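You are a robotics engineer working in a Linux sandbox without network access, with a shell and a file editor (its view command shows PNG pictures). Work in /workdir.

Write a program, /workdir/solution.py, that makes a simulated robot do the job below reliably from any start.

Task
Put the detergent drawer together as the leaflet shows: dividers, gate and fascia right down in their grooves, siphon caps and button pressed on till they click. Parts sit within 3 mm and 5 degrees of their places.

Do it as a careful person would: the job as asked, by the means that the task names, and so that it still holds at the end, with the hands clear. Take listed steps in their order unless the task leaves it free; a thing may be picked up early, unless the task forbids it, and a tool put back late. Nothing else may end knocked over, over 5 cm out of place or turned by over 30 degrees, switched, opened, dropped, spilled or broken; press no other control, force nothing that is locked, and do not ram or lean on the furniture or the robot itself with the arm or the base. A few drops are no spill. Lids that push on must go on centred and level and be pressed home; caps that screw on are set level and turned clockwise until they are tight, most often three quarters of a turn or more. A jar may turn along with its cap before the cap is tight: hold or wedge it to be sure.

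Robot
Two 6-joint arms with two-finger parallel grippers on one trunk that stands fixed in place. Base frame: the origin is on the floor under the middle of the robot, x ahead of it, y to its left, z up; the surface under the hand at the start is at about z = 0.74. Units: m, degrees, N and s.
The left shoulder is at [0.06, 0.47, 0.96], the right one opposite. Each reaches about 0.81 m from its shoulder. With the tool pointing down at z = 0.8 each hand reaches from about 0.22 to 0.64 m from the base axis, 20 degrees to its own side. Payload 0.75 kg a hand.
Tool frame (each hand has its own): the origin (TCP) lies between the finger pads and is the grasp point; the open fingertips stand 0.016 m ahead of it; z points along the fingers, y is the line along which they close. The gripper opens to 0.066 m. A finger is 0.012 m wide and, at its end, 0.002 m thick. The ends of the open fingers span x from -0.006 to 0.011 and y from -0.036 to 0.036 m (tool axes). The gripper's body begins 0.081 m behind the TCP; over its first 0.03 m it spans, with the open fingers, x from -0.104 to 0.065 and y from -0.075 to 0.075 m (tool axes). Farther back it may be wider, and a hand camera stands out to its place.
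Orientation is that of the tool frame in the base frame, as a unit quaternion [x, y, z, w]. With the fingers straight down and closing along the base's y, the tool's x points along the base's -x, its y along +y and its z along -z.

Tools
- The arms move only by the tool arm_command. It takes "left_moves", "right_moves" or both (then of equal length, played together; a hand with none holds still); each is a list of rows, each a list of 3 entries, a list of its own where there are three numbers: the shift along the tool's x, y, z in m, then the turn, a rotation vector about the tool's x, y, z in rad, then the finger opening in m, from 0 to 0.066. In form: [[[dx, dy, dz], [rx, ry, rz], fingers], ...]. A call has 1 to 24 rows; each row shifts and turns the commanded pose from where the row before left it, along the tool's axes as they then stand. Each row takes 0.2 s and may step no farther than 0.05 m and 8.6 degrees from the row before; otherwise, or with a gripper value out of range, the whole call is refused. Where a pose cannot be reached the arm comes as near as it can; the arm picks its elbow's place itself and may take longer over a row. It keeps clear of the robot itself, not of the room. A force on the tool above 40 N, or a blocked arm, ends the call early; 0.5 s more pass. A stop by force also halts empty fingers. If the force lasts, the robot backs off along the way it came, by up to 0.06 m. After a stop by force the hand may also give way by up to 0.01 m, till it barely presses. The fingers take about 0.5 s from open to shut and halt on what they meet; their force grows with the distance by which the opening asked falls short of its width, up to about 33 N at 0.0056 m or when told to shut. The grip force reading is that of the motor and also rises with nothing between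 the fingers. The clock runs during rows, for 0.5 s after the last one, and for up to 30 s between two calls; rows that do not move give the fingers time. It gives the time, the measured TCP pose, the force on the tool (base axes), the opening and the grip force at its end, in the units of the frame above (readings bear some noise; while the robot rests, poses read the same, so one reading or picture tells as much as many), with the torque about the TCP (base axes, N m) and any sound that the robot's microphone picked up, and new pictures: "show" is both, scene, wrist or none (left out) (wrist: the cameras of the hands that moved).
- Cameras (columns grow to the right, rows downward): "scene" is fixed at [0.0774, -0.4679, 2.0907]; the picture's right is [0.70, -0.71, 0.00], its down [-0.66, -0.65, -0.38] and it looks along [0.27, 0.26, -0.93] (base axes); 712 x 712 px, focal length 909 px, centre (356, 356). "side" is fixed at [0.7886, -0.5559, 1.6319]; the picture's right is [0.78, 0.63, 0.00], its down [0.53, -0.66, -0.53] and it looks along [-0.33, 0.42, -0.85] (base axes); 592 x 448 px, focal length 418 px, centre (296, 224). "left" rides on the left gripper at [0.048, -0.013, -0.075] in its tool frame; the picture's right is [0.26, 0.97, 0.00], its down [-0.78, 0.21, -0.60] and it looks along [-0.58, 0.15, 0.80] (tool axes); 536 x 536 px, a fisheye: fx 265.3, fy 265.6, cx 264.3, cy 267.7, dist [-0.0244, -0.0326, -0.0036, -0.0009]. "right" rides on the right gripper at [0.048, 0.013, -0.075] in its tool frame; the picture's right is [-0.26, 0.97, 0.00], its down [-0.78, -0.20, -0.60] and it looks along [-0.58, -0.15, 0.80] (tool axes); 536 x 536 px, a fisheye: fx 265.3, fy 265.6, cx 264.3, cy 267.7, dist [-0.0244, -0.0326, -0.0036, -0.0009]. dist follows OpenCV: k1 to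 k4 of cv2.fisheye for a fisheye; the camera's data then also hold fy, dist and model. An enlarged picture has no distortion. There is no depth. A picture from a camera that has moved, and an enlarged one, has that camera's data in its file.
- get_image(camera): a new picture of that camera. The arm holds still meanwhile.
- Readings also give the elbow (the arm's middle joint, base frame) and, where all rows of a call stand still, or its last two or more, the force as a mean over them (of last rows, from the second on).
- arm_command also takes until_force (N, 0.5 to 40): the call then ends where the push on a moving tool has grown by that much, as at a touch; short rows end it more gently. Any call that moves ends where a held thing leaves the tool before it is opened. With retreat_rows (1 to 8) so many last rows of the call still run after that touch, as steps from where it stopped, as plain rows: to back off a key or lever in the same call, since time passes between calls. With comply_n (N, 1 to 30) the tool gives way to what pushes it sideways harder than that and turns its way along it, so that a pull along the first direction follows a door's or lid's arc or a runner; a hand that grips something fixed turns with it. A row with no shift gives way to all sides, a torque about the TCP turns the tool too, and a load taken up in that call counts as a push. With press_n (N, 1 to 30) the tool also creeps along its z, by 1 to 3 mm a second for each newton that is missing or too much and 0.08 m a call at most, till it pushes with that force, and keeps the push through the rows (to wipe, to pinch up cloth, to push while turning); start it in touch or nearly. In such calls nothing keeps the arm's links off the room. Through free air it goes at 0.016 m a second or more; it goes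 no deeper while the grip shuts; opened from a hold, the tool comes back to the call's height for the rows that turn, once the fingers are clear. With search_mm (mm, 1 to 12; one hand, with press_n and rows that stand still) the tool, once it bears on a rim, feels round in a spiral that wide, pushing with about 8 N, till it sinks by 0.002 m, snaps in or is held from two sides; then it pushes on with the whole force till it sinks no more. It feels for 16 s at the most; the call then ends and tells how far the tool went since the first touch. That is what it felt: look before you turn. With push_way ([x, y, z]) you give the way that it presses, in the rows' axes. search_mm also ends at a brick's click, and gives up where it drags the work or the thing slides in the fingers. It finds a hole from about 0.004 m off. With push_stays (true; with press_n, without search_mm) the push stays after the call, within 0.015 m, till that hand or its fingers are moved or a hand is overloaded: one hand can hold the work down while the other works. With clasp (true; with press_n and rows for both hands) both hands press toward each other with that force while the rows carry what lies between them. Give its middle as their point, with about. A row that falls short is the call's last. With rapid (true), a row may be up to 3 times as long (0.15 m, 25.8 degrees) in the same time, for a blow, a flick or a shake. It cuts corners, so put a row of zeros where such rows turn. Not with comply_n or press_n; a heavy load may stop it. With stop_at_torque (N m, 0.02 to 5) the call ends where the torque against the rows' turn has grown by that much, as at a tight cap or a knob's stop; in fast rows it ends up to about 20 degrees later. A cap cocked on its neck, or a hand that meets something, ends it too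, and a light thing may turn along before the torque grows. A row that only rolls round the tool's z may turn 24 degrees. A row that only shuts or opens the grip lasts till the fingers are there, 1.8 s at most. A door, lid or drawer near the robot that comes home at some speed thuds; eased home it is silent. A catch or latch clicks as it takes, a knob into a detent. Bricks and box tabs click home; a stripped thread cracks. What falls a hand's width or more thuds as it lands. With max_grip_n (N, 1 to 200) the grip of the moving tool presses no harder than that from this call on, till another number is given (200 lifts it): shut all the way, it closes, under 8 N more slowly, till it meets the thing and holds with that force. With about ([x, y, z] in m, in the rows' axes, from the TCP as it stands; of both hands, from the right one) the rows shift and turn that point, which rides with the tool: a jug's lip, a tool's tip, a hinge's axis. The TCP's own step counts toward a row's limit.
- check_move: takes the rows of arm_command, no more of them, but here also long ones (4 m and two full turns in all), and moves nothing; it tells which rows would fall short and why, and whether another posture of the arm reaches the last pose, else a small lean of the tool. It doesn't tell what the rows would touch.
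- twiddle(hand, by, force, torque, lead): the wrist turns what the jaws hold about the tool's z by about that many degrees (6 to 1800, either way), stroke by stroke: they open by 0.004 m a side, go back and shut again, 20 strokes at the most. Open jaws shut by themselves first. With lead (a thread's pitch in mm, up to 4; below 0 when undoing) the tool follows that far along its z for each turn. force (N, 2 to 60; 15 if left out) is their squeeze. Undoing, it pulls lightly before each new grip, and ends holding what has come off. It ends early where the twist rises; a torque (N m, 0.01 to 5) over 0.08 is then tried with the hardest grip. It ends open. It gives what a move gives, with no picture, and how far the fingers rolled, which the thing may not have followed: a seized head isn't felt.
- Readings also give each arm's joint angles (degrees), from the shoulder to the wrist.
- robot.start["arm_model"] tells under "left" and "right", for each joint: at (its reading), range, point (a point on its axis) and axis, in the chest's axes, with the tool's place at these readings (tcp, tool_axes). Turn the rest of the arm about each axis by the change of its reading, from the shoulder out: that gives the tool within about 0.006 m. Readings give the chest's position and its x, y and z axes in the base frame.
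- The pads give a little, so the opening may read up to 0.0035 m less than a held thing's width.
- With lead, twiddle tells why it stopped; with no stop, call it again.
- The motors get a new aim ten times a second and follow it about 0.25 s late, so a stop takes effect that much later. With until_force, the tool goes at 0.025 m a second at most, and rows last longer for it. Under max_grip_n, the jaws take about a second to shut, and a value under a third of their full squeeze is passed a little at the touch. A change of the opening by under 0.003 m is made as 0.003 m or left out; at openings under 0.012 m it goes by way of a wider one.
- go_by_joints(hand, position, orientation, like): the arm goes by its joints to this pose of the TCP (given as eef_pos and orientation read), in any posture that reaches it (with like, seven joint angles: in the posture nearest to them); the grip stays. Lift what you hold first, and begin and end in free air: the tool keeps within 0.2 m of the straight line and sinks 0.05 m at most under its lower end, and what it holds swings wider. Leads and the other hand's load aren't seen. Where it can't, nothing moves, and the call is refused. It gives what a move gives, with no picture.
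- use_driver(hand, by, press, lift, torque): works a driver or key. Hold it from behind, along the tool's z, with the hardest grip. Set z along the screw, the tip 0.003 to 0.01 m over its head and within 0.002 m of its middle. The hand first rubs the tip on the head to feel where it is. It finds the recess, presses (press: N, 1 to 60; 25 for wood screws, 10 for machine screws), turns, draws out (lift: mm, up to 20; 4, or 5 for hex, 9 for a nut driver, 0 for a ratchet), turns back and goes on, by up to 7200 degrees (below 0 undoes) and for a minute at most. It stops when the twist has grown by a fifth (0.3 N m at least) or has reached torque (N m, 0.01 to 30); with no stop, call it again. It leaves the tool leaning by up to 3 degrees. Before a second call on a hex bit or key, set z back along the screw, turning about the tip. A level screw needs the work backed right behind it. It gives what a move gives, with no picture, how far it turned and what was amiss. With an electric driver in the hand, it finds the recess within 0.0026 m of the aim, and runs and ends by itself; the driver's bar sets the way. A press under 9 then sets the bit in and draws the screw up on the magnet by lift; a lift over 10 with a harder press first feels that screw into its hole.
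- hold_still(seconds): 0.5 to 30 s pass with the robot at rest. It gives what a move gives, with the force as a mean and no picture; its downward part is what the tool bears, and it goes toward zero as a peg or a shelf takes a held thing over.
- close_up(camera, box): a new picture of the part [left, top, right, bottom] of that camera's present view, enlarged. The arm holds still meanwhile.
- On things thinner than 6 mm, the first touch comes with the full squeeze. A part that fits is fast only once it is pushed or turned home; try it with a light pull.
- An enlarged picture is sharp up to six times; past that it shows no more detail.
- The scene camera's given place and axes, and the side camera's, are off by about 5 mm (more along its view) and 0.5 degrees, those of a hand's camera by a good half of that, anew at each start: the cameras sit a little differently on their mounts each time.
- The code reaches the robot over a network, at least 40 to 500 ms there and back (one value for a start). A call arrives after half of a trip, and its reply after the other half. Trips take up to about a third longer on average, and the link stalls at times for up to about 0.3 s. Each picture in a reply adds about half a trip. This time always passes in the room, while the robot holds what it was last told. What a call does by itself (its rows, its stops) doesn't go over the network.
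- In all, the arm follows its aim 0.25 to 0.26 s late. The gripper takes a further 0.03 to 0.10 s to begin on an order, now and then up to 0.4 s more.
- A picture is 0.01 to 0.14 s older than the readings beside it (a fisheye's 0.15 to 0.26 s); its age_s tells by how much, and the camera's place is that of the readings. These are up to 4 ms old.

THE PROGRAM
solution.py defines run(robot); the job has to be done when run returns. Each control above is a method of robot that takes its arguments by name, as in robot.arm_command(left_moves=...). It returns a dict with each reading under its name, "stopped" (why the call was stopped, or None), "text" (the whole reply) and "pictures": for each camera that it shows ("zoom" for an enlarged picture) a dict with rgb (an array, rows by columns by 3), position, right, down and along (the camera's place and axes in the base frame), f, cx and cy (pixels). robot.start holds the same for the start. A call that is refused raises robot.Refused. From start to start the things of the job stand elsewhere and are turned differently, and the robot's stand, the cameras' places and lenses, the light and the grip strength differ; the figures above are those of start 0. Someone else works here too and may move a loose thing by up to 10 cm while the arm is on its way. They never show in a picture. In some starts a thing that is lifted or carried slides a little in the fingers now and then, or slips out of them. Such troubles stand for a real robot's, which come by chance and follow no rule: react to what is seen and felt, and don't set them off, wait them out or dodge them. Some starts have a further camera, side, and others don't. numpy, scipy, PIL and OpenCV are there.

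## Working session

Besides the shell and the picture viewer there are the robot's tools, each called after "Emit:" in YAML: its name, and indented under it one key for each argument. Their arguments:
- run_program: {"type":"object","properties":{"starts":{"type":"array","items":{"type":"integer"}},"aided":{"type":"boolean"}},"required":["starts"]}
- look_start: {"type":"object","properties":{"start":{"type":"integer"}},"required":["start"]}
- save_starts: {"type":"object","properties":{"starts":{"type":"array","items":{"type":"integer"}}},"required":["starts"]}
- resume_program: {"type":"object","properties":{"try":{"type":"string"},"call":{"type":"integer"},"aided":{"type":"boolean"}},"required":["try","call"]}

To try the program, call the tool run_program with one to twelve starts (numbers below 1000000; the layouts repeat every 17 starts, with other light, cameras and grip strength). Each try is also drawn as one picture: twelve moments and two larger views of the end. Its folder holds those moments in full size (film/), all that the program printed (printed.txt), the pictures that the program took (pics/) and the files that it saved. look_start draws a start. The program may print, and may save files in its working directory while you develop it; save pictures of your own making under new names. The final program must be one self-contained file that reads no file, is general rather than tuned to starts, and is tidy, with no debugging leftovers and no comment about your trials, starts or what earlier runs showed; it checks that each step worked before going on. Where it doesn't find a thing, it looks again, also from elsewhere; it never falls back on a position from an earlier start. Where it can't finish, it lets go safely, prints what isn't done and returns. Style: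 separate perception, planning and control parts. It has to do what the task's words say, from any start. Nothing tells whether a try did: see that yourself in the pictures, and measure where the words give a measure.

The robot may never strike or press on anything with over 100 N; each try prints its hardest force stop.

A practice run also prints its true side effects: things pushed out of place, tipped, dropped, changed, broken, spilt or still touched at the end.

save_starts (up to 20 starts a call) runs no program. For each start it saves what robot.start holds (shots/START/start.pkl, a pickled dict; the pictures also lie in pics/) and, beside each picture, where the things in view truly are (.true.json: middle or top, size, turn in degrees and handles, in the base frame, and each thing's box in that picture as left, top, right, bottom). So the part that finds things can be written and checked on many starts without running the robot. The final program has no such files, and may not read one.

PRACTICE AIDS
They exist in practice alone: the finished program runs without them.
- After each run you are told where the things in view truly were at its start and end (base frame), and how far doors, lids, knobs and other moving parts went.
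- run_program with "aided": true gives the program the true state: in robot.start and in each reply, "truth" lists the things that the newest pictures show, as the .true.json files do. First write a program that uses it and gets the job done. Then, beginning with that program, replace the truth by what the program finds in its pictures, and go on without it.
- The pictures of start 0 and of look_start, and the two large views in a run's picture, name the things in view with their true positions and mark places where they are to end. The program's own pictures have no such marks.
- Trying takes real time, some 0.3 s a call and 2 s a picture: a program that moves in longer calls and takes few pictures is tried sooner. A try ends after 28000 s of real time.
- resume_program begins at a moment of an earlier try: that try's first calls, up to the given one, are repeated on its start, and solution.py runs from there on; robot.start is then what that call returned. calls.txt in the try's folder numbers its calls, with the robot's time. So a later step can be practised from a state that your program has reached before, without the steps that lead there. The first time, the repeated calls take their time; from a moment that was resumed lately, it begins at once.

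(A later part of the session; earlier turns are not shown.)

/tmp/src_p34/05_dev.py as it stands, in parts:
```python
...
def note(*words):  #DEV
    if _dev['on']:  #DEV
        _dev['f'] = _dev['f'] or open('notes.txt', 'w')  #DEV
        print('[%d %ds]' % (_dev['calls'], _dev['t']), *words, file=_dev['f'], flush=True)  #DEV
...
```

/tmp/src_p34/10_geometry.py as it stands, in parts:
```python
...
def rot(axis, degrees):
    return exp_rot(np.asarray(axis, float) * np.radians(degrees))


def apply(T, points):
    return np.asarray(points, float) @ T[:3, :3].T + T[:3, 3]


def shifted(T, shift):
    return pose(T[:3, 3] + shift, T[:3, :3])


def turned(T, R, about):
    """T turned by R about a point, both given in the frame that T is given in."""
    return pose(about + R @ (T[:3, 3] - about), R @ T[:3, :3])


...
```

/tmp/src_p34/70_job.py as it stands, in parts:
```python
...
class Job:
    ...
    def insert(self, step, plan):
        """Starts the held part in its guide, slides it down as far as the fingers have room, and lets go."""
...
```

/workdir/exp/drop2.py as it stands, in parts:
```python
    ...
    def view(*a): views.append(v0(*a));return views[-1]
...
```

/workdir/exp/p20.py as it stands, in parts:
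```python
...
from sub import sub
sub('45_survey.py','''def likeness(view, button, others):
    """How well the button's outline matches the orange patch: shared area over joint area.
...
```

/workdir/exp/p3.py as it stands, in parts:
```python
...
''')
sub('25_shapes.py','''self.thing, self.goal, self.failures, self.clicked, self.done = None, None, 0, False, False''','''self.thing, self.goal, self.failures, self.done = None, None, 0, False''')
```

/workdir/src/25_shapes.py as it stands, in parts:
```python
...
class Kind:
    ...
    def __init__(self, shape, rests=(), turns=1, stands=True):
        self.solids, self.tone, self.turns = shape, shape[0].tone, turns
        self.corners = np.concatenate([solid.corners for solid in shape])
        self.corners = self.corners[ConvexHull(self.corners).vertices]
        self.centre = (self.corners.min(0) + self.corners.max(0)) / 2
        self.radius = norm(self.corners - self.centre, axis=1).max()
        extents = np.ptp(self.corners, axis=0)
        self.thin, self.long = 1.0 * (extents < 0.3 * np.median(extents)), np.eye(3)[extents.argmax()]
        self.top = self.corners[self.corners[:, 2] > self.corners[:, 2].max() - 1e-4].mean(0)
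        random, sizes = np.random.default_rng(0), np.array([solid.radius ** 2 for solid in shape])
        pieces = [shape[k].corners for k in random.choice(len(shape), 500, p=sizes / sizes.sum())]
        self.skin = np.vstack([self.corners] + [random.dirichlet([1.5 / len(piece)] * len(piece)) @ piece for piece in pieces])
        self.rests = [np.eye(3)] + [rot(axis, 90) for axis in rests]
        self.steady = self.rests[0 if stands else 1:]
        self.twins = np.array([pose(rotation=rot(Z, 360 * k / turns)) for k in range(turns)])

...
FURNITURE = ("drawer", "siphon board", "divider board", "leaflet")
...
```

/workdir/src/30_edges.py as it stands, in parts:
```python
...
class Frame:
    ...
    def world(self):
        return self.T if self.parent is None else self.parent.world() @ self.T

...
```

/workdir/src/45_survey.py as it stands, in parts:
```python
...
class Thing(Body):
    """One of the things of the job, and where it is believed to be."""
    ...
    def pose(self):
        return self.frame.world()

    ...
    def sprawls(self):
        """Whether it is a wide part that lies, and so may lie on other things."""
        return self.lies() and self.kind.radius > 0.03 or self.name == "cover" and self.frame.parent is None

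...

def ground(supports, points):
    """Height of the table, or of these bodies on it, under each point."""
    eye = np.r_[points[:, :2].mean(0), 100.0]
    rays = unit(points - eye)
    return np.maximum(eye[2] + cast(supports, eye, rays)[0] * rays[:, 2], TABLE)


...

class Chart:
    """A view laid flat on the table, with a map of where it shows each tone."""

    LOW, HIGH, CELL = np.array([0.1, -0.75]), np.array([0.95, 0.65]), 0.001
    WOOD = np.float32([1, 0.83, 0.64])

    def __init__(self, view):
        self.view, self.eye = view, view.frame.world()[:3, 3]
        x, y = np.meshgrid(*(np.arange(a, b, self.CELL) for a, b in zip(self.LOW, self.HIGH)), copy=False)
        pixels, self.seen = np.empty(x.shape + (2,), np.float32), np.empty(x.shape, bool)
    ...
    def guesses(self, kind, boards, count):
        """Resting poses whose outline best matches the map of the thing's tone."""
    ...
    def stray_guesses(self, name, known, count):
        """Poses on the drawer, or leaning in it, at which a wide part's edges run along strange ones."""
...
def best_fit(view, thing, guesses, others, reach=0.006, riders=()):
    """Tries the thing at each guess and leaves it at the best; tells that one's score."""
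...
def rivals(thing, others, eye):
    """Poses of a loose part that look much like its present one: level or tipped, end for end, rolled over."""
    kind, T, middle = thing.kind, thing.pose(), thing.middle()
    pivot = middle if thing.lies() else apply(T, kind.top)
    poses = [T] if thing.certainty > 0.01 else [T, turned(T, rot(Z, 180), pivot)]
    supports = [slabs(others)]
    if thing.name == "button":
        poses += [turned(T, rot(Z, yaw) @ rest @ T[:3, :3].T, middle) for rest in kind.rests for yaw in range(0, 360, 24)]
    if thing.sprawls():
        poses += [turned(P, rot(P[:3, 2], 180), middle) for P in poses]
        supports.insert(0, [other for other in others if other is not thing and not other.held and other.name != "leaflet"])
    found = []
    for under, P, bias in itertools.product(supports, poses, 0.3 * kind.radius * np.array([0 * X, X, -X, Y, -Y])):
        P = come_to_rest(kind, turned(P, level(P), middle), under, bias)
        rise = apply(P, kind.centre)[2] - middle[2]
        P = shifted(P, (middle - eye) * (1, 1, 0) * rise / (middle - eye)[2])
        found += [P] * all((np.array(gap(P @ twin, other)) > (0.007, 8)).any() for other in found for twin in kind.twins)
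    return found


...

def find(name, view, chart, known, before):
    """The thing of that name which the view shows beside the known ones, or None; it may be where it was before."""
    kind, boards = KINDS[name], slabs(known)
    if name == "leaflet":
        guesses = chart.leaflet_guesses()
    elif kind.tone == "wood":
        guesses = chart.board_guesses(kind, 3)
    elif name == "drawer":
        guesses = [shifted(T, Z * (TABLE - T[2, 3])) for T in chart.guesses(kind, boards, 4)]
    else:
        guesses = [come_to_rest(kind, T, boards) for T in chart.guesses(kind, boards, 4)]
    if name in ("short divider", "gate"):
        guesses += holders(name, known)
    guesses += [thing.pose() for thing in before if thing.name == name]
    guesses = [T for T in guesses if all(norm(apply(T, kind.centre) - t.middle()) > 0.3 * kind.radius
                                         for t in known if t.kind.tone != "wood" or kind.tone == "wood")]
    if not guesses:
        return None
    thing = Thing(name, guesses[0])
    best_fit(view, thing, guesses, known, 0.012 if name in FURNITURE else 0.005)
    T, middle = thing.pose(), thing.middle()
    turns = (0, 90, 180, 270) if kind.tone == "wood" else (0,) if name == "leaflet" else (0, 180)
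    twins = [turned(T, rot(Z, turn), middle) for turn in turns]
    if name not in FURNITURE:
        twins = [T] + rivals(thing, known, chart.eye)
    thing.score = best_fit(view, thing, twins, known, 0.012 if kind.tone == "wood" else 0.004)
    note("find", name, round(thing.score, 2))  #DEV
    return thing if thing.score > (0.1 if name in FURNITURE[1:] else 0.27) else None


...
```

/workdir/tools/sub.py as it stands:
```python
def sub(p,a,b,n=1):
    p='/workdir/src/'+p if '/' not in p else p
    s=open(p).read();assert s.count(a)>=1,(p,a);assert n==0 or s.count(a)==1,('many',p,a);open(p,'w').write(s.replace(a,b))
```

```bash
cd /workdir && cat src/55_stations.py
```

```text
MODEL_PLACE = flat_pose(0.4, 0, TABLE, 0)
POOR = -7.5


def flat_poses(xs, ys, yaws):
    """A grid of poses on the table."""
    poses = np.tile(np.array([flat_pose(0, 0, TABLE, yaw) for yaw in yaws]), (len(xs), len(ys), 1, 1, 1))
    poses[..., 0, 3], poses[..., 1, 3] = xs[:, None, None], ys[:, None]
    return poses


def footprint(corners):
    """Points, a centimetre apart, over the rectangle that these corners cover."""
    low, high = corners.min(0), corners.max(0)
    xs, ys = (np.linspace(a, b, int((b - a) / 0.01) + 2) for a, b in zip(low[:2], high[:2]))
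    return np.array(box(xs, ys, (0,)))


def placed(poses, points):
    return np.swapaxes(poses[..., :3, :3] @ points.T + poses[..., :3, 3:], -1, -2)


def as_far_as(steps, step):
    """The relief of the drawer, at a model place, with all that the leaflet puts in before this step."""
    parts = [Thing(s.name, MODEL_PLACE @ s.seat) for s in steps[:steps.index(step)]]
    return Relief([Thing("drawer", MODEL_PLACE)] + parts)


def step_quality(step, choices, relief, arms, stations):
    """How well a step can be done with the drawer at each of these stations."""
    best = np.full(len(stations), -np.inf)
    for choice in choices:
        quality = choice.quality + choice.leaving(MODEL_PLACE @ step.seat, relief, step.release)[0]
        quality = (quality + sight_quality(choice.arm, step.name, choice.grips)).ravel()
        rows = np.argsort(-quality)[:80]
        rows = rows[quality[rows] > -np.inf]
        if len(rows):
            tools = stations[:, None] @ choice.tools(step.seat).reshape(-1, 4, 4)[rows]
            best = np.maximum(best, (quality[rows] + reach_quality(choice.arm, tools)).max(1))
    if step.clicks:
        tops = placed(stations, apply(step.seat, KINDS[step.name].top[None]))[:, 0]
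        best += np.max([pressing_tools(arm, tops, (0, 180))[1].max(1) for arm in arms], 0)
    return best


class Stations:
    """Places to which the drawer can be slid, on a grid through the place where it stands."""

    CELL, TURN = 0.015, 10

    def __init__(self, world):
        drawer = world.drawer
        (x, y), yaw = drawer.pose()[:2, 3], heading(drawer.pose()[:3, 0])
        steps = [np.arange(min(round((low - at) / self.CELL), -1), max(round((high - at) / self.CELL), 1) + 1)
                 for at, low, high in ((x, 0.29, 0.56), (y, -0.22, 0.16))]
        steps.append(np.arange(-180, 180, self.TURN) // self.TURN)
        self.here = tuple(-axis[0] for axis in steps)
        self.axes = x + steps[0] * self.CELL, y + steps[1] * self.CELL, yaw + steps[2] * self.TURN
        self.poses = flat_poses(*self.axes)
        self.world = world
        self.relief = Relief(world.obstacles(but=world.with_parts(drawer)))
        outline = footprint(drawer.kind.corners)
        self.outline = outline[(np.abs(outline) > np.abs(outline).max(0) - 0.002)[:, :2].any(1)]
        self.crowding = self._crowding(self.poses, self.outline)

    def _crowding(self, poses, outline):
        """From 0 with room all round, over 1 close to something, to 100 in its way or off the table."""
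        points = placed(poses, outline)
        low, near, wide = (self.relief.under(points, margin).max(-1) - TABLE for margin in (2, 9, 25))
        inside = (points[..., 0] - self.world.edge[0] - self.world.edge[1] * points[..., 1]).min(-1)
        return 100.0 * ((low > 0.002) | (inside < 0.005)) + (near > 0.002) + 2 * (wide > 0.03) + (inside < 0.03)

    def qualities(self, step, choices, relief, arms):
        """How well a step can be done at every third station."""
        chosen = (self.crowding < 100) & (np.indices(self.crowding.shape).sum(0) % 3 == sum(self.here) % 3)
        chosen[self.here] = True
        quality = np.full(chosen.shape, -np.inf)
        quality[chosen] = step_quality(step, choices, relief, arms, self.poses[chosen])
        for part in self.world.loose(step.name):
            if not part.held:
                local = placed(np.linalg.inv(self.poses[chosen]), part.kind.skin[::8] @ part.pose()[:3, :3].T + part.pose()[:3, 3])
                distance = norm(np.maximum(np.abs(local[..., :2]) - self.outline[:, :2].max(0), 0), axis=-1).min(1)
                quality[chosen] -= 5 * (1 - ramp(distance, 0.01, 0.055)) ** 2
        if step.name == "fascia":
            quality[chosen] += self.room_for_fascia(step, self.poses[chosen])
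        return quality

    def room_for_fascia(self, step, poses):
        """From 0 where the fascia, which juts out and reaches down to the table, has room, to -inf where it has none."""
        crowding = self._crowding(poses, footprint(apply(step.seat, KINDS[step.name].corners)))
        return np.where(crowding < 100, -2 * crowding, -np.inf)

    def _tolls(self, choices):
        """For the best grips on the drawer: what it costs to be at each station with it."""
        ranked = sorted(((quality, choice, k) for choice in choices for k, quality in enumerate(choice.quality)),
                        key=lambda grip: -grip[0])[:60]
        near = ndimage.binary_dilation(self.crowding < 100) | (np.abs(
            np.moveaxis(np.indices(self.crowding.shape), 0, -1) - self.here).max(-1) < 3)
        tolls = np.full((len(ranked),) + near.shape, np.inf, np.float32)
        for toll, (_, choice, k) in zip(tolls, ranked):
            toll[near] = 1 + 2 * self.crowding[near] - reach_quality(choice.arm, self.poses[near] @ choice.grips.poses[k])
        return ranked, tolls / 100

    def plan_slide(self, choices, qualities):
        """A grip on the drawer, and its way to where the first of the steps can be done and all suit best; or None."""
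        if not choices:
            return None
        overall = 0.3 * self.crowding
        for rank, quality in enumerate(q for q in qualities if q.max() > -np.inf):
            overall = overall + (0.85 ** (rank - 1) if rank else 2) * np.clip(quality.max() - quality, 0.7, 5 if rank else 10)
        possible = qualities[0] > -np.inf
        ranked, tolls = self._tolls(choices)
        costs = np.full(tolls.shape, np.inf, np.float32)
        costs[(slice(None),) + self.here] = [-0.5 * quality for quality, _, _ in ranked]
        for _ in range(40):
            neighbours = ndimage.minimum_filter(costs, footprint=ndimage.generate_binary_structure(3, 1)[None], mode="nearest")
            costs = np.minimum(costs, neighbours + tolls)
        cells = np.moveaxis(np.indices(possible.shape), 0, -1)
        ideal = cells.reshape(-1, 3)[np.argmin(np.where(possible, overall, np.inf))]
        total = costs + np.where(possible, overall, 1000 + self.crowding + np.abs(cells - ideal).sum(-1))
        grip, *cell = np.unravel_index(total.argmin(), total.shape)
        way = [tuple(cell)]
        while way[-1] != self.here:
            around = [tuple(np.clip(np.add(way[-1], move), 0, np.array(possible.shape) - 1)) for move in box(*[(-1, 0, 1)] * 3)]
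            way.append(min(around, key=lambda cell: costs[grip][cell]))
        if len(way) == 1:
            return None
        marks = np.array([[axis[k] for axis, k in zip(self.axes, cell)] for cell in way[::-1]])
        marks[1:-1] = (marks[:-2] + 2 * marks[1:-1] + marks[2:]) / 4
        plan = Plan(-total.min(), ranked[grip][1], ranked[grip][2], self.poses[tuple(cell)])
        plan.way, plan.cell = [flat_pose(x, y, TABLE, yaw) for x, y, yaw in marks], tuple(cell)
        return plan


def free_spots(world, relief, kind, rest):
    """Poses in which a thing rests so on a level spot, and how much room there is around each."""
    spots = flat_poses(np.arange(0.27, 0.6, 0.025), np.arange(-0.5, 0.5, 0.025), np.arange(0, 360, 22.5)).reshape(-1, 4, 4)
    T = kind.resting(rest, 0, 0, 0)
    points = placed(spots, footprint(apply(T, kind.corners)))
    floor = ground(slabs(world.things), spots[:, :3, 3])
    flat = (relief.under(points, 10).max(1) < floor + 0.002) & (relief.under(points, 1).min(1) > floor - 0.002)
    flat &= points[..., 0].min(1) > world.edge[0] + 0.04
    goals = spots[flat] @ T
    goals[:, 2, 3] += floor[flat] - TABLE
    quality = -sum(ramp(relief.under(points[flat], margin).max(1) - floor[flat], 0.003, 0.04) for margin in (20, 35, 55))
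    for part in set(world.loose()) & set(relief.bodies):
        quality -= 2 * (1 - ramp(norm(points[flat] - part.middle(), axis=-1).min(1) - part.kind.radius, 0.03, 0.08))
    quality -= 2 * ramp(np.abs(goals[:, 1, 3]), 0.3, 0.5)
    rows = np.argsort(-quality + 0.3 * np.random.default_rng(0).random(len(quality)))[:1200]
    return goals[rows], quality[rows]


def over_drawer(world, tools):
    """From 0 to 1: how far a leaning hand hangs into the circle in which the drawer turns."""
    hands = tools[..., :3, 3] - 0.11 * tools[..., :3, 2]
    return ramp(lean(tools), 15, 35) * (1 - ramp(norm((hands - world.drawer.middle())[..., :2], axis=-1), 0.17, 0.27))


def plan_setting_down(arms, step, choices, step_relief, world):
    """A way to put a part down so that it can be taken to its seat from there, or at least be stood up; or None."""
    kind, grips = KINDS[step.name], GRIPS[step.name]
    thing = max(choices, key=lambda choice: choice.quality.max()).thing
    choices = [choice for choice in choices if choice.thing is thing]
    others = world.obstacles(but=[thing])
    relief = Relief(others)
    onward = leaving_quality(MODEL_PLACE @ step.seat @ grips.poses, grips.widths, step_relief, step.release)[0]
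    onward = np.tile(onward.reshape(kind.turns, -1).max(0), kind.turns) + sight_quality(arms[0], step.name, grips)
    in_stages = thing.sprawls() and len(kind.steady) == len(kind.rests)
    if in_stages:
        onward = np.maximum(onward, leaving_quality(MODEL_PLACE @ grips.poses, grips.widths, Relief([]), 0.002)[0] - 6)
    offers = []
    for rest in kind.steady:
        T = kind.resting(rest, 0, 0, 0)
        goals, quality = free_spots(world, relief, kind, rest)
        again = taking_quality(MODEL_PLACE @ T @ grips.poses, grips, Relief([]), Relief([Thing(step.name, MODEL_PLACE @ T)]))
        again += onward
        rows = np.argsort(-again)[:60]
        tools = goals[:, None] @ grips.poses[rows]
        hemmed = relief.overlap(tools.reshape(-1, 4, 4), HAND_CORNERS, 14).reshape(tools.shape[:2]) > -0.003
        again = again[rows] - 2 * over_drawer(world, tools) - 5 * hemmed
        quality += np.max([(again + reach_quality(arm, tools)).max(1) for arm in arms], 0)
        quality -= 3 * (norm(goals[:, :3, 3] - thing.pose()[:3, 3], axis=1) < 0.06) * (goals[:, :3, 2] @ thing.pose()[:3, 2] > 0.8)
        there = np.full(len(goals), -np.inf)
        for choice in choices:
            first = (choice.quality + choice.leaving(MODEL_PLACE @ T, Relief([]), 0.002)[0]).ravel()
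            rows = np.argsort(-first)[:60]
            tools = goals[:, None] @ choice.tools(np.eye(4)).reshape(-1, 4, 4)[rows]
            there = np.maximum(there, (first[rows] + reach_quality(choice.arm, tools)).max(1))
        offers += [offer for offer in zip(quality + there, goals) if offer[0] > -np.inf]
    for _, goal in sorted(offers, key=lambda offer: -offer[0])[:40]:
        plan = plan_move(choices, goal, relief, 0.002, by_sight=False)
        if plan:
            there = Thing(step.name, plan.goal)
            for choice in choices_for(arms, [there], others + [there]):
                seated = choice.leaving(MODEL_PLACE @ step.seat, step_relief, step.release)[0][:, choice.grips.seats]
                stood_up = choice.leaving(MODEL_PLACE, Relief([]), 0.002)[0]
                if np.isfinite(seated).any() or in_stages and there.lies() and np.isfinite(stood_up).any():
                    return plan
    return None


def plan_clearing(world, arms, steps, step):
    """A way to put aside another part that keeps the gripper from this step's part; or None."""
    def ease(but):
        return max((choice.quality.max() for choice in choices_for(arms, wanted, world.obstacles(but))), default=-100)

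    wanted = world.loose(step.name)
    near = [part for part in world.loose() if part not in wanted and not part.held
            and any(norm(part.middle() - thing.middle()) < part.kind.radius + thing.kind.radius + 0.08 for thing in wanted)]
    for part in sorted(near, key=lambda part: -ease([part])):
        choices = choices_for(arms, [part], world.obstacles())
        if choices and ease([part]) > ease([]) + 1 or ease(near) > ease([]) + 50:
            later = next(later for later in steps if later.name == part.name and not later.done)
            plan = choices and plan_setting_down(arms, later, choices, as_far_as(steps, later), world)
            if plan:
                return plan
    return None


def plan_seating(world, arms, step, station):
    """The best way to take a step's part to its seat, were the drawer at this station; or None."""
    drawer = world.drawer
    here, drawer.frame.T = drawer.frame.T, station
    try:
        choices = choices_for(arms, world.loose(step.name), world.obstacles())
        return plan_move(choices, station @ step.seat, Relief(world.obstacles()), step.release)
    finally:
        drawer.frame.T = here


def plan_sliding(world, arms, step, stations, qualities):
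    """A way to slide the drawer to a station that keeps its promise when all around it is counted in; or None."""
    choices, quality, cells = choices_for(arms, [world.drawer], world.obstacles()), qualities[0], np.indices(qualities[0].shape)
    for _ in range(12):
        slide = stations.plan_slide(choices, qualities)
        if not slide or quality[slide.cell] == -np.inf:
            return slide
        there = plan_seating(world, arms, step, slide.goal)
        worth = there.quality if there else -np.inf
        note("  station", slide.goal[:2, 3], round(heading(slide.goal[:3, 0])), quality[slide.cell].round(1), round(worth, 1))  #DEV
        if worth > quality[slide.cell] - 2:
            return slide
        near = (np.abs(np.moveaxis(cells, 0, -1) - slide.cell) <= (3, 3, 2)).all(-1)
        near[stations.here] = False
        quality[near] = np.minimum(quality[near], worth)
        if not quality[stations.here] < quality.max() - 2.5:
            break
    return None


def plan_next(world, arms, steps, step, done_before):
    """What to do next for a step, and the plan: "seat" its part, "slide" the drawer, "set down" or "clear" a part."""
    def want(step):
        anywhere = world.obstacles(but=world.with_parts(world.drawer))
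        return step, choices_for(arms, world.loose(step.name), anywhere), as_far_as(steps, step), arms

    choices, step_relief = choices_for(arms, world.loose(step.name), world.obstacles()), as_far_as(steps, step)
    plan, stations = plan_seating(world, arms, step, world.drawer.pose()), Stations(world)
    quality = stations.qualities(*want(step))
    if step.name == "fascia" and stations.room_for_fascia(step, world.drawer.pose()[None]) == -np.inf and done_before.count("slide") < 4:
        plan = None
    if not plan:
        quality[stations.here] = -np.inf
    note("next", step.name, plan and round(plan.quality, 1), quality[stations.here].round(1), "best", quality.max().round(1))  #DEV
    if quality.max() < POOR and "clear" not in done_before:
        detour = plan_clearing(world, arms, steps, step)
        if detour:
            return "clear", detour
    if quality.max() < POOR and choices and "set down" not in done_before:
        detour = plan_setting_down(arms, step, choices, step_relief, world)
        if detour and detour.quality > quality.max() + 1.5:
            return "set down", detour
    if quality[stations.here] < quality.max() - 2.5 and not (plan and "slide" in done_before):
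        qualities = [quality] + [stations.qualities(*want(later)) for later in steps[steps.index(step) + 1:]]
        slide = plan_sliding(world, arms, step, stations, qualities)
        if slide:
            return "slide", slide
    if plan:
        return "seat", plan
    detour = choices and plan_setting_down(arms, step, choices, step_relief, world)
    if not detour and choices and choices[0].thing.held:
        detour = plan_putting_away(world, choices[0].arm)
    detour = detour or plan_clearing(world, arms, steps, step)
    if not detour:
        raise Trouble("there is no way to get the %s to its place" % step.name)
    return "set down", detour


def plan_freeing(world, arms, step):
    """A way to slide the drawer off whatever may be under its fascia; or None."""
    stations = Stations(world)
    room = stations.room_for_fascia(step, stations.poses) - np.where(stations.crowding < 100, 0, np.inf)
    if room[stations.here] > min(room.max(), 0) - 1:
        return None
    room[stations.here] = -np.inf
    return stations.plan_slide(choices_for(arms, [world.drawer], world.obstacles()), [room])


def plan_again(world, plan, step):
    """The plan brought up to date with what was seen since; None if it has lost much of its worth."""
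    relief = Relief(world.obstacles(but=[plan.thing]))
    choices = choices_for([plan.arm], [plan.thing], world.obstacles())
    if step:
        fresh = plan_move(choices, world.drawer.pose() @ step.seat, relief, step.release)
    else:
        fresh = plan_move(choices, plan.goal, relief, 0.002, by_sight=False)
    return fresh if fresh and fresh.quality > plan.quality - 3 else None


def plan_putting_away(world, arm):
    """The best free spot on which to put what an arm holds; askew if it has turned too far between the pads."""
    kind, relief = arm.holds.kind, Relief(world.obstacles())
    choices, closing = choices_for([arm], [arm.holds], []), arm.holds.frame.T[1, :3]
    offers = []
    for tilt, rest in itertools.product(range(-180, 180, 15), kind.rests):
        R = rest @ rot(closing, tilt)
        tool = pose(rotation=R) @ inverse(arm.holds.frame.T)
        offers += [(abs(tilt) + lean(tool) / 2, R)] * int(level_enough(tool, 50))
    for limit, (_, R) in itertools.product((0.002, 0.02), sorted(offers, key=lambda offer: offer[0])):
        goals, quality = free_spots(world, relief, kind, R)
        quality += reach_quality(arm, goals @ inverse(arm.holds.frame.T))
        for row in np.argsort(-quality)[:20]:
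            plan = plan_move(choices, goals[row], relief, limit, by_sight=False)
            if plan:
                return plan
    raise Trouble("there is no room to lay down the %s" % arm.holds.name)


def plan_end_views(arm, cap):
    """Tool poses, the best first, from which the hand's camera faces an end of a lying cap."""
    axis, start = cap.pose()[:3, 2], arm.tool()
    eye = arm.camera.frame.world()[:3, 3] - cap.middle()
    offers = []
    for offset in (0.08, -0.08, 0.11, -0.11, 0.14, -0.14):
        shift = (offset * unit(axis * (1, 1, 0)) - eye) * (1, 1, 0)
        sight = eye + shift - np.sign(offset) * 0.02 * axis
        facing, ahead = np.sign(offset) * unit(sight) @ axis, -unit(sight) @ arm.camera.frame.world()[:3, 2]
        tool = shifted(start, shift)
        quality = min(facing, 0.55) + 0.3 * min(ahead, 0.8) - norm(shift) / 3 + 0.04 * reach_quality(arm, tool[None])[0]
        if facing > 0.4 and quality > -np.inf:
            offers.append((quality, tool))
    return [tool for _, tool in sorted(offers, key=lambda offer: -offer[0])]


def apart(tools, other):
    """For each tool pose, how far its hand stays from the other arm."""
    elbow, wrist = other.kinematics.links(other.q)[1][2:4]
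    points = np.vstack([apply(other.tool(), HAND_POINTS[::3]), np.linspace(elbow, wrist, 12)])
    return cKDTree(points).query(placed(tools, HAND_CORNERS))[0].min(-1)


def plan_side_view(watcher, holder, relief):
    """A way for the free hand to where its camera sees the part in the other one from the side; or None."""
    def axes(ahead, up):
        return np.c_[unit(np.cross(np.cross(ahead, up), ahead)), unit(np.cross(ahead, up)), ahead]

    thing, hand = holder.holds, Body(hand_shapes(holder.width), holder.frame)
    camera, points = watcher.camera.nominal, apply(thing.pose(), thing.kind.skin[:40])
    gaze = axes(unit(unit(FINGERTIP - camera[:3, 3]) + 0.6 * Z), X)
    offers = []
    for yaw, dip, distance in itertools.product(range(0, 360, 15), (20, 28, 36, 44), (0.2, 0.25, 0.3, 0.36)):
        sight = rot(Z, yaw) @ rot(Y, dip) @ X
        eye = thing.middle() - distance * sight
        turns = np.array([rot(sight, roll) @ axes(sight, Z) @ gaze.T for roll in (0, -30, 30, -60, 60)])
        tools = np.array([pose(eye - R @ camera[:3, 3], R) for R in turns])
        quality = reach_quality(watcher, tools) + (lean(tools) / 52) ** 2 - np.array([0, 0.05, 0.05, 0.2, 0.2])
        if quality.max() > -np.inf:
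            hidden = cast([hand, *relief.bodies], eye, unit(points - eye))[0] < norm(points - eye, axis=1)
            quality += 3 * abs(sight @ holder.tool()[:3, 1]) - dip / 30 - 6 * distance - 6 * hidden.mean()
            offers += [offer for offer in zip(quality, tools) if offer[0] > -np.inf]
    for _, tool in sorted(offers, key=lambda offer: -offer[0]):
        if relief.rise(tool[None], WIDEST, 14)[0] < -0.02 and apart(tool[None], holder)[0] > 0.12:
            way = plan_way(watcher, tool, relief)
            if watcher.can_follow(way) and apart(np.array([watcher.calibration.true_pose(q) for q in way]), holder).min() > 0.1:
                return way
    return None


def plan_search(world, arms):
    """Arms and tool poses from which a hand's camera looks down on the boards and on the table between them."""
    spots = [board.middle() for board in world.boards]
    spots += [np.array([x, y, TABLE]) for x in (0.3, 0.5) for y in (-0.4, -0.2, 0, 0.2, 0.4)]
    turns = np.array([pose(rotation=rot(Z, yaw) @ DOWN @ rot(Y, tilt)) for yaw in range(0, 360, 30) for tilt in (0, 15)])
    for spot in spots:
        offers = []
        for arm in arms:
            tools = turns.copy()
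            tools[:, :3, 3] = spot - turns[:, :3, :3] @ apply(arm.camera.nominal, (0, -0.05, 0.25))
            offers += [(quality, arm, tool) for quality, tool in zip(reach_quality(arm, tools), tools)
                       if quality > -np.inf and not arm.holds]
        if offers:
            yield max(offers, key=lambda offer: offer[0])[1:]


class Entry:
    """A held part's way into its guide; poses and shifts of the part are in the drawer's frame."""

    HEDGES = ((0, 0), (0, 0), (-2.5, 0), (2.5, 0), (0, 1.8), (0, -1.8), (-4.5, 0), (4.5, 0))

    def __init__(self, step, plan, drawer):
        self.step, self.arm, self.thing, self.drawer = step, plan.arm, plan.thing, drawer
        self.goal = inverse(drawer.pose()) @ plan.goal
        self.sight = (self.goal @ inverse(self.thing.frame.T) @ self.arm.camera.frame.T)[:3, 3] - self.goal[:3, 3]
        self.vary()

    def vary(self):
        """Chooses the step's next try: each approach in turn, with the aim moved along or across the line of sight."""
        approaches = sorted(self.step.approaches, key=lambda approach: -approach.low @ self.sight)
        tries = list(itertools.product(self.HEDGES, approaches))
        (along, across), self.approach = tries[self.step.tries % len(tries)]
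        self.feet = np.array([self.approach.low, -self.approach.low]) @ self.goal[:3, :3]
        x, y = unit(self.sight[:2])
        shift = self.approach.play * (along * x - across * y, along * y + across * x)
        self.mouth = self.approach.start(shifted(self.goal, np.r_[shift, self.step.entry]))

    def way(self):
        return self.drawer.pose()[:3, :3] @ self.approach.way

    def tool_for(self, T):
        return self.drawer.pose() @ T @ inverse(self.thing.frame.T)

    def tool_before(self, distance):
        return self.tool_for(shifted(self.mouth, -distance * self.approach.way))

    def tool_aloft(self):
        return shifted(self.tool_before(0.009), 0.024 * Z)

    def feet_from(self, T):
        return apply(inverse(self.drawer.pose()) @ self.thing.pose(), self.feet) - apply(T, self.feet)

    def off_line(self):
        """How far the feet, going on as they are, would miss their marks, in shares of the play."""
        misses, way = self.feet_from(self.mouth), self.approach.way
        return np.abs((misses - misses[:, 2:] / way[2] * way)[:, :2] / self.approach.play).max()

    def depths(self):
        return self.step.entry - self.feet_from(self.goal)[:, 2]

    def depth(self):
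        return self.depths().min()

    def tips_over(self):
        """Whether the high corner hangs while the low one goes on, so that the part turns between the pads."""
        leeway = 0.0012 + np.radians(0.8) * 2 * norm(self.approach.low)
        return np.subtract(*self.depths()) > np.ptp(apply(self.mouth, self.feet)[:, 2]) + leeway

    def in_guide(self):
        return np.abs(self.feet_from(self.goal)[:, :2]).max() < (0.007 if self.step.clicks else 0.0035)

    def region(self):
        guide = apply(self.drawer.pose() @ self.goal, self.thing.kind.corners)
        return np.vstack([self.thing.corners(), guide, cube(guide.mean(0), 0.04)])

    def detail(self):
        """What to enlarge besides: a small part, or the end of the fascia that enters first."""
        foot = apply(self.drawer.pose() @ self.mouth, self.feet[0])
        if self.step.clicks:
            return np.vstack([self.thing.corners(), cube(foot, 0.006)])
        if self.step.name == "fascia":
            return cube(foot + 0.02 * Z, 0.025)
```

```bash
cd /workdir && grep -h "find \(long divider\|fascia\|cover\)" runs/04[579]_*/notes.txt | awk '{n=$4; s=$NF; print n, s}' | sort | awk '{a[$1]=a[$1]" "$2} END{for(k in a) print k, a[k]}'; sed -n 365,407p src/30_edges.py; cat tools/dev.py; cat tools/rs.sh
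```

```text
fascia  0.3 0.32 0.32 0.33 0.33 0.33 0.33 0.33 0.33 0.34 0.34 0.34 0.34 0.39 0.4 0.4 0.41 0.45 0.45 0.46 0.46 0.46 0.46 0.46 0.46 0.48 0.48 0.48 0.48 0.49 0.49 0.49 0.49 0.5 0.5 0.52 0.53 0.54 0.55 0.56 0.56 0.58 0.59 0.59 0.63 0.65 0.65 0.65 0.65 0.65 0.65 0.65 0.67 0.67 0.68 0.68 0.68 0.68 0.68 0.68 0.69 0.69 0.69 0.69 0.69 0.7 0.7 0.71 0.71 0.73 0.73 0.74 0.75 0.76 0.78 0.84 0.85 0.86
long  0.0 0.01 0.06 0.06 0.09 0.09 0.1 0.1 0.1 0.11 0.11 0.12 0.13 0.14 0.16 0.16 0.17 0.17 0.17 0.21 0.25 0.26 0.26 0.27 0.27 0.27 0.27 0.27 0.28 0.29 0.29 0.29 0.3 0.31 0.31 0.31 0.31 0.31 0.31 0.32 0.32 0.33 0.34 0.35 0.4 0.4 0.43 0.54 0.62 0.64 0.65 0.65 0.67 0.68 0.68 0.69 0.69 0.69 0.7 0.7 0.74 0.74 0.76 0.76 0.76 0.77 0.77 0.77 0.77 0.78 0.81 0.83
cover  0.63 0.63 0.63 0.63 0.63 0.63 0.64 0.64 0.67 0.69 0.69 0.7 0.7 0.7 0.7 0.71 0.72 0.73 0.74 0.74 0.74 0.74 0.74 0.74 0.74 0.74 0.74 0.76 0.76 0.76 0.76 0.76 0.78 0.79 0.79 0.79 0.8 0.8 0.8 0.8 0.8 0.8 0.8 0.81 0.81 0.81 0.84 0.84 0.84 0.85
            best = merit, [frame.T for frame in frames]
    for frame, T in zip(frames, best[1]):
        frame.T = T


def fit(views, targets, frames, others=(), reach=0.004, finest=0.0011):
    """Moves the frames till the targets' edges lie on those of the views, coarse to fine."""
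    reaches = [reach]
    while reaches[-1] > finest:
        reaches.append(reaches[-1] / 2.5)
    for r in reaches:
        groups = lay_out(views, targets, others, 7 if r == reaches[-1] else 11, r)
        information = settle(groups, frames, (0.5, 0.5, 0.4, 0.3, 0.25, 0.2, 0.15, 0.15))
    return Fit(groups, frames, information)


class Fit:
    """The outcome of a fit."""

    def __init__(self, groups, frames, information):
        self.groups, self.frames = groups, frames
        self.covariance = np.linalg.inv(information)

    def _tally(self, body, chosen):
        rows = [(g.weight * chosen(g), g.support(1.2 * g.pitch)) for g in self.groups if g.body is body]
        return sum(weight.sum() for weight, _ in rows), sum(weight @ support for weight, support in rows)

    def amount(self, body):
        return self._tally(body, lambda edges: 1)[0]

    def score(self, body, chosen=lambda edges: 1):
        """The share of the body's expected edges, or of some chosen ones, that the pictures bear out."""
        amount, met = self._tally(body, chosen)
        return met / (amount + 3)

    def merit(self, body, chosen=lambda edges: 1):
        """Edges borne out less edges missed: for choosing between rival poses."""
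        amount, met = self._tally(body, chosen)
        return met - 0.22 * (amount + 3)

    def spread(self, frame):
        k = 6 * self.frames.index(frame)
        return np.sqrt(np.diag(self.covariance)[k:k + 6]) / MM_DEG
import glob, json, os, sys, pickle
import numpy as np, cv2
np.set_printoptions(precision=3,suppress=True,linewidth=170)
def load_src(upto='99'):
    g={'__name__':'sol'}
    for f in sorted(glob.glob('/workdir/src/*.py')):
        if os.path.basename(f)[:2]<=upto: exec(compile(open(f).read(),f,'exec'),g)
    g.pop('__name__');return g
def pic(path):
    d=json.load(open(path[:-4]+'.json'));d['rgb']=cv2.imread(path)[:,:,::-1].copy();d['path']=path
    return d
def campose(p):
    T=np.eye(4);R=np.c_[p['right'],p['down'],p['along']];u,_,v=np.linalg.svd(R);T[:3,:3]=u@v;T[:3,3]=p['position'];return T
def draw(view,groups,scale=1,crop=None):
    im=cv2.resize(view.rgb[:,:,::-1],None,fx=scale,fy=scale,interpolation=cv2.INTER_CUBIC)
    for g in groups:
        if g.view is not view: continue
        T=g.body.frame.world();px=view.project(g.points@T[:3,:3].T+T[:3,3]);s=g.support(1.2*g.pitch)
        for p,q in zip(px,s):
            c=(0,200,0) if q>0.4 else (0,0,255)
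            cv2.circle(im,tuple(int(v) for v in ((p+0.5)*scale-0.5)*16),int(16*max(1,scale*0.6)),c,-1,cv2.LINE_AA,4)
    return im
def readlog(run):
    out=[];f=open(run+'/log.pkl','rb')
    while True:
        try: out.append(pickle.load(f))
        except EOFError: return out
sys.path.insert(0,'/workdir/tools')
from mont import mont
def looks(run,detail=False):
    """yield (n, record, picture) for each stored look"""
    L=readlog(run);files=sorted(glob.glob(run+'/pics/*_zoom.png'),key=lambda f:int(os.path.basename(f).split('_')[0]))
    off=len(open(run+'/calls.txt').readlines())-(len(L)-1);zooms=[i+off for i,e in enumerate(L) if e[0]=='close_up'];files=files[-len(zooms):]
    for f in sorted(glob.glob(run+'/look*.pkl')):
        d=pickle.load(open(f,'rb'));two=os.path.exists(f[:-4]+'d.jpg')
        if d['call'] in zooms and len(files)==len(zooms) and (two or not detail): yield int(f[-7:-4]),d,files[zooms.index(d['call'])-(two and not detail)]
class Replay:
    """fake robot that hands out the stored pictures of a run from a call on"""
    Refused=KeyError
    def __init__(s,run,call):
        s.L=readlog(run);s.i=call;s.start=s.L[0][2]
        zf=sorted(glob.glob(run+'/pics/*_zoom.png'),key=lambda f:int(os.path.basename(f).split('_')[0]))
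        sf=sorted(glob.glob(run+'/pics/*_scene.png'),key=lambda f:int(os.path.basename(f).split('_')[0]))
        zi=[i for i,e in enumerate(s.L) if e[0]=='close_up'];si=[i for i,e in enumerate(s.L) if e[0]=='get_image']
        s.files=dict(zip(zi[::-1],zf[::-1]));s.files.update(zip(si[::-1],sf[::-1]));s.surveys=si
    def nxt(s,name,key):
        s.i+=1
        while s.L[s.i][0]!=name: s.i+=1
        r=dict(s.L[s.i][2]);p=dict(r['pictures'][key]);p['rgb']=cv2.imread(s.files[s.i])[:,:,::-1].copy();r['pictures']={key:p};return r
    def get_image(s,camera): return s.nxt('get_image',camera)
    def close_up(s,camera,box): return s.nxt('close_up','zoom')
def state(G,run,call):
    class R:
        Refused=KeyError
    return G['restore'](R(),'/workdir/runs/%s/state%03d.pkl'%(run,call))
#!/bin/bash
# rs.sh RUN CALL : build a solution that resumes from a checkpoint
cat > /workdir/exp/r.py <<F
def run(robot):
    robot=Log(robot);J,ex=restore(robot,'/workdir/runs/$1/state$(printf %03d $2).pkl')
    J.arms[0].partner,J.arms[1].partner=J.arms[::-1]
    for a,b in zip(J.steps,leaflet_steps()):
        for k,v in vars(b).items():
            if k not in vars(a) or k=='approaches': setattr(a,k,v)
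    ${3:-pass}
    J.carry_on()
F
/workdir/tools/mk.sh exp/r.py
```

```bash
cd /workdir && cp -r src /tmp/src_p35a && cat > /tmp/p36.py <<'EOF'
import sys;sys.path.insert(0,'/workdir/tools')
from sub import sub
sub('45_survey.py','''    if not guesses:
        return None
    thing = Thing(name, guesses[0])
    best_fit(view, thing, guesses, known, 0.012 if name in FURNITURE else 0.005)
    T, middle = thing.pose(), thing.middle()
    turns = (0, 90, 180, 270) if kind.tone == "wood" else (0,) if name == "leaflet" else (0, 180)
    twins = [turned(T, rot(Z, turn), middle) for turn in turns]
    if name not in FURNITURE:
        twins = [T] + rivals(thing, known, chart.eye)
    thing.score = best_fit(view, thing, twins, known, 0.012 if kind.tone == "wood" else 0.004)
    note("find", name, round(thing.score, 2))  #DEV
    return thing if thing.score > (0.1 if name in FURNITURE[1:] else 0.27) else None
''','''    thing = likeliest(name, view, guesses, known)
    if name not in FURNITURE and kind.radius > 0.06 and thing.score < 0.45:
        strays = [let_down(kind, T @ flip, bearers(known), chart.eye) for T in chart.stray_guesses(name, known, 5) for flip in kind.flips]
        stray = likeliest(name, view, strays, known)
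        thing = stray if stray.score > max(thing.score + 0.05, 0.35) else thing
    return thing if thing.score > (0.1 if name in FURNITURE[1:] else 0.27) else None
''')
sub('45_survey.py','''def find(name, view, chart, known, before):''','''def likeliest(name, view, guesses, known):
    """The thing at the best of these guesses, or at a pose that looks much like that one and fits better."""
    thing = Thing(name, np.eye(4))
    if guesses:
        best_fit(view, thing, guesses, known, 0.012 if name in FURNITURE else 0.005)
        T, board = thing.pose(), thing.kind.tone == "wood"
        turns = (0, 90, 180, 270) if board else (0,) if name == "leaflet" else (0, 180)
        twins = [turned(T, rot(Z, turn), thing.middle()) for turn in turns]
        if name not in FURNITURE:
            twins = [T] + rivals(thing, known, view.frame.world()[:3, 3])
        thing.score = best_fit(view, thing, twins, known, 0.012 if board else 0.004)
    note("find", name, round(thing.score, 2), thing.middle(), thing.pose()[2, :3])  #DEV
    return thing


def find(name, view, chart, known, before):''')
sub('45_survey.py','''def ground(supports, points):''','''def bearers(things):
    """Those of these things on which a part may come to lie."""
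    return [thing for thing in things if not thing.held and thing.name != "leaflet"]


def ground(supports, points):''')
sub('45_survey.py','''class Chart:
''','''def let_down(kind, T, supports, eye):
    """T slid along the line of sight to the lowest place at which it is about clear of the supports."""
    sight, core = apply(T, kind.centre) - eye, kind.centre + 0.95 * (kind.skin - kind.centre)
    for rise in np.arange(-0.036, 0.04, 0.002):
        P = shifted(T, sight * rise / sight[2])
        points = apply(P, core)
        if np.percentile(ground(supports, points) - points[:, 2], 99.5) < 0.002:
            break
    return P


class Chart:
''')
sub('45_survey.py','''        supports.insert(0, [other for other in others if other is not thing and not other.held and other.name != "leaflet"])
    found = []
''','''        supports.insert(0, [other for other in bearers(others) if other is not thing])
    found = [T @ flip for flip in kind.flips[1:] if thing.sprawls() and np.abs(T[2, :3]).max() < 0.995]
''')
sub('25_shapes.py','''        self.twins = np.array(''','''        self.flips = [np.eye(4)] + [turned(np.eye(4), rot(axis, 180), self.centre) for axis in (X, Y, Z) if rests]
        self.twins = np.array(''')
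EOF
python3 /tmp/p36.py && export OMP_NUM_THREADS=1 OPENBLAS_NUM_THREADS=1 && rm -f view/a.png && V=1 W=700 python3 exp/drop2.py 046_start0:100 046_start10:1392 049_start129:54 2>&1 | grep -v "cap end" | cut -c1-200
```

```text
[ WARN:0@90.605] global loadsave.cpp:1063 imwrite_ Unsupported depth image for selected encoder is fallbacked to CV_8U.
      find siphon board 0.77 [ 0.5  -0.43  0.75] [0. 0. 1.]
      find divider board 0.62 [0.47 0.16 0.75] [-0. -0.  1.]
      find leaflet 0.81 [ 0.72 -0.03  0.87] [-0.01 -0.01  1.  ]
      find cover 0.54 [ 0.51 -0.43  0.76] [-0.   -0.01  1.  ]
      find gate 0.65 [0.41 0.12 0.78] [-0.01 -0.01  1.  ]
      find cap 0.75 [ 0.45 -0.34  0.76] [-1.   -0.01  0.04]
      find cap 0.69 [ 0.42 -0.39  0.76] [-1.   -0.01  0.02]
      find button 0.46 [ 0.36 -0.49  0.75] [-1.   -0.01  0.05]
      find fascia 0.59 [0.47 0.22 0.78] [0. 0. 1.]
      find long divider 0.3 [0.48 0.24 0.77] [-0.02 -0.84  0.54]
      strays long divider [48.41 37.44 34.8  31.7  30.05 28.78 28.08 27.05 26.34 25.74]
      find long divider 0.48 [ 0.48 -0.19  0.79] [-0.02  1.    0.01]
      find short divider 0.51 [0.52 0.08 0.77] [0.01 0.01 1.  ]
      find short divider 0.48 [0.52 0.15 0.77] [0.01 0.01 1.  ]
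      survey [('drawer', np.float64(0.6)), ('siphon board', np.float64(0.77)), ('divider board', np.float64(0.62)), ('leaflet', np.float64(0.81)), ('gate', np.float64(0.65)), ('cover', np.float64(0.54
046_start0:100 survey 26
   drawer mid [ 0.49 -0.17  0.76] up [0. 0. 1.] yaw 98 score 0.60
   leaflet mid [ 0.72 -0.03  0.87] up [-0.01 -0.01  1.  ] yaw 2 score 0.81
   fascia mid [0.47 0.22 0.79] up [0. 0. 1.] yaw -3 score 0.59
   long divider mid [ 0.47 -0.19  0.79] up [-0.02  1.    0.01] yaw -7 score 0.48
      find siphon board 0.66 [ 0.47 -0.26  0.75] [ 0. -0.  1.]
      find divider board 0.63 [0.49 0.27 0.75] [-0. -0.  1.]
      find leaflet 0.35 [0.72 0.01 0.87] [-0. -0.  1.]
      find cover 0.36 [ 0.47 -0.26  0.76] [0.   0.01 1.  ]
      strays cover [29.85 25.42 23.55 22.18 21.32 20.55 20.01 19.13 18.51 17.85]
      find cover 0.02 [ 0.44 -0.03  0.77] [-0.01  1.    0.01]
      find gate 0.65 [0.43 0.23 0.78] [0.   0.01 1.  ]
      find cap 0.63 [ 0.39 -0.21  0.76] [-1.  0.  0.]
      find cap 0.32 [ 0.4  -0.25  0.77] [-0.  0.  1.]
      find button 0.29 [ 0.35 -0.31  0.76] [-1.    0.01 -0.08]
      find fascia 0.48 [0.49 0.33 0.78] [ 0. -0.  1.]
      find long divider 0.41 [0.48 0.36 0.77] [ 0.02 -0.84 -0.54]
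      strays long divider [36.16 29.66 28.36 26.19 24.94 23.74 22.26 21.51 20.56 19.86]
      find long divider 0.58 [0.44 0.   0.78] [ 0.22 -0.53  0.82]
      find short divider 0.58 [0.54 0.2  0.77] [0.01 0.01 1.  ]
      find short divider 0.54 [0.54 0.27 0.77] [0.01 0.02 1.  ]
      survey [('drawer', np.float64(0.52)), ('siphon board', np.float64(0.66)), ('divider board', np.float64(0.63)), ('leaflet', np.float64(0.35)), ('gate', np.float64(0.65)), ('cover', np.float64(0.3
046_start10:1392 survey 35
   drawer mid [0.39 0.02 0.76] up [-0. -0.  1.] yaw -9 score 0.52
   leaflet mid [0.72 0.01 0.87] up [-0. -0.  1.] yaw -3 score 0.35
   long divider mid [0.43 0.   0.78] up [ 0.22 -0.53  0.82] yaw -10 score 0.58
   fascia mid [0.49 0.33 0.79] up [ 0. -0.  1.] yaw -1 score 0.48
      find siphon board 0.79 [ 0.48 -0.26  0.75] [0. 0. 1.]
      find divider board 0.66 [0.49 0.28 0.75] [-0. -0.  1.]
      find leaflet 0.69 [0.73 0.02 0.87] [-0.   -0.01  1.  ]
      find cover 0.74 [ 0.48 -0.26  0.76] [0.01 0.02 1.  ]
      find gate 0.54 [0.43 0.24 0.78] [0.   0.01 1.  ]
      find cap 0.64 [ 0.4  -0.2   0.76] [-1.   -0.06 -0.  ]
      find cap 0.71 [ 0.41 -0.24  0.77] [-0.  0.  1.]
      find button 0.49 [ 0.36 -0.31  0.76] [-1.   -0.   -0.01]
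      find fascia 0.49 [0.49 0.34 0.78] [0. 0. 1.]
      find long divider 0.34 [0.51 0.36 0.75] [-0.01 -0.99  0.16]
      strays long divider [56.57 41.94 38.36 35.48 34.21 32.9  31.23 30.15 29.01 27.97]
      find long divider 0.73 [ 0.41 -0.03  0.8 ] [0.02 1.   0.03]
      find short divider 0.47 [0.54 0.27 0.77] [0.01 0.02 1.  ]
      find short divider 0.45 [0.54 0.21 0.77] [0.01 0.02 1.  ]
      survey [('drawer', np.float64(0.58)), ('siphon board', np.float64(0.79)), ('divider board', np.float64(0.66)), ('leaflet', np.float64(0.69)), ('cover', np.float64(0.74)), ('gate', np.float64(0.5
049_start129:54 survey 28
   drawer mid [0.38 0.02 0.76] up [-0.  0.  1.] yaw 2 score 0.58
   leaflet mid [0.73 0.02 0.87] up [-0.   -0.01  1.  ] yaw -3 score 0.69
   long divider mid [ 0.41 -0.03  0.8 ] up [0.02 1.   0.03] yaw 4 score 0.73
   fascia mid [0.49 0.34 0.79] up [0. 0. 1.] yaw -0 score 0.49
```

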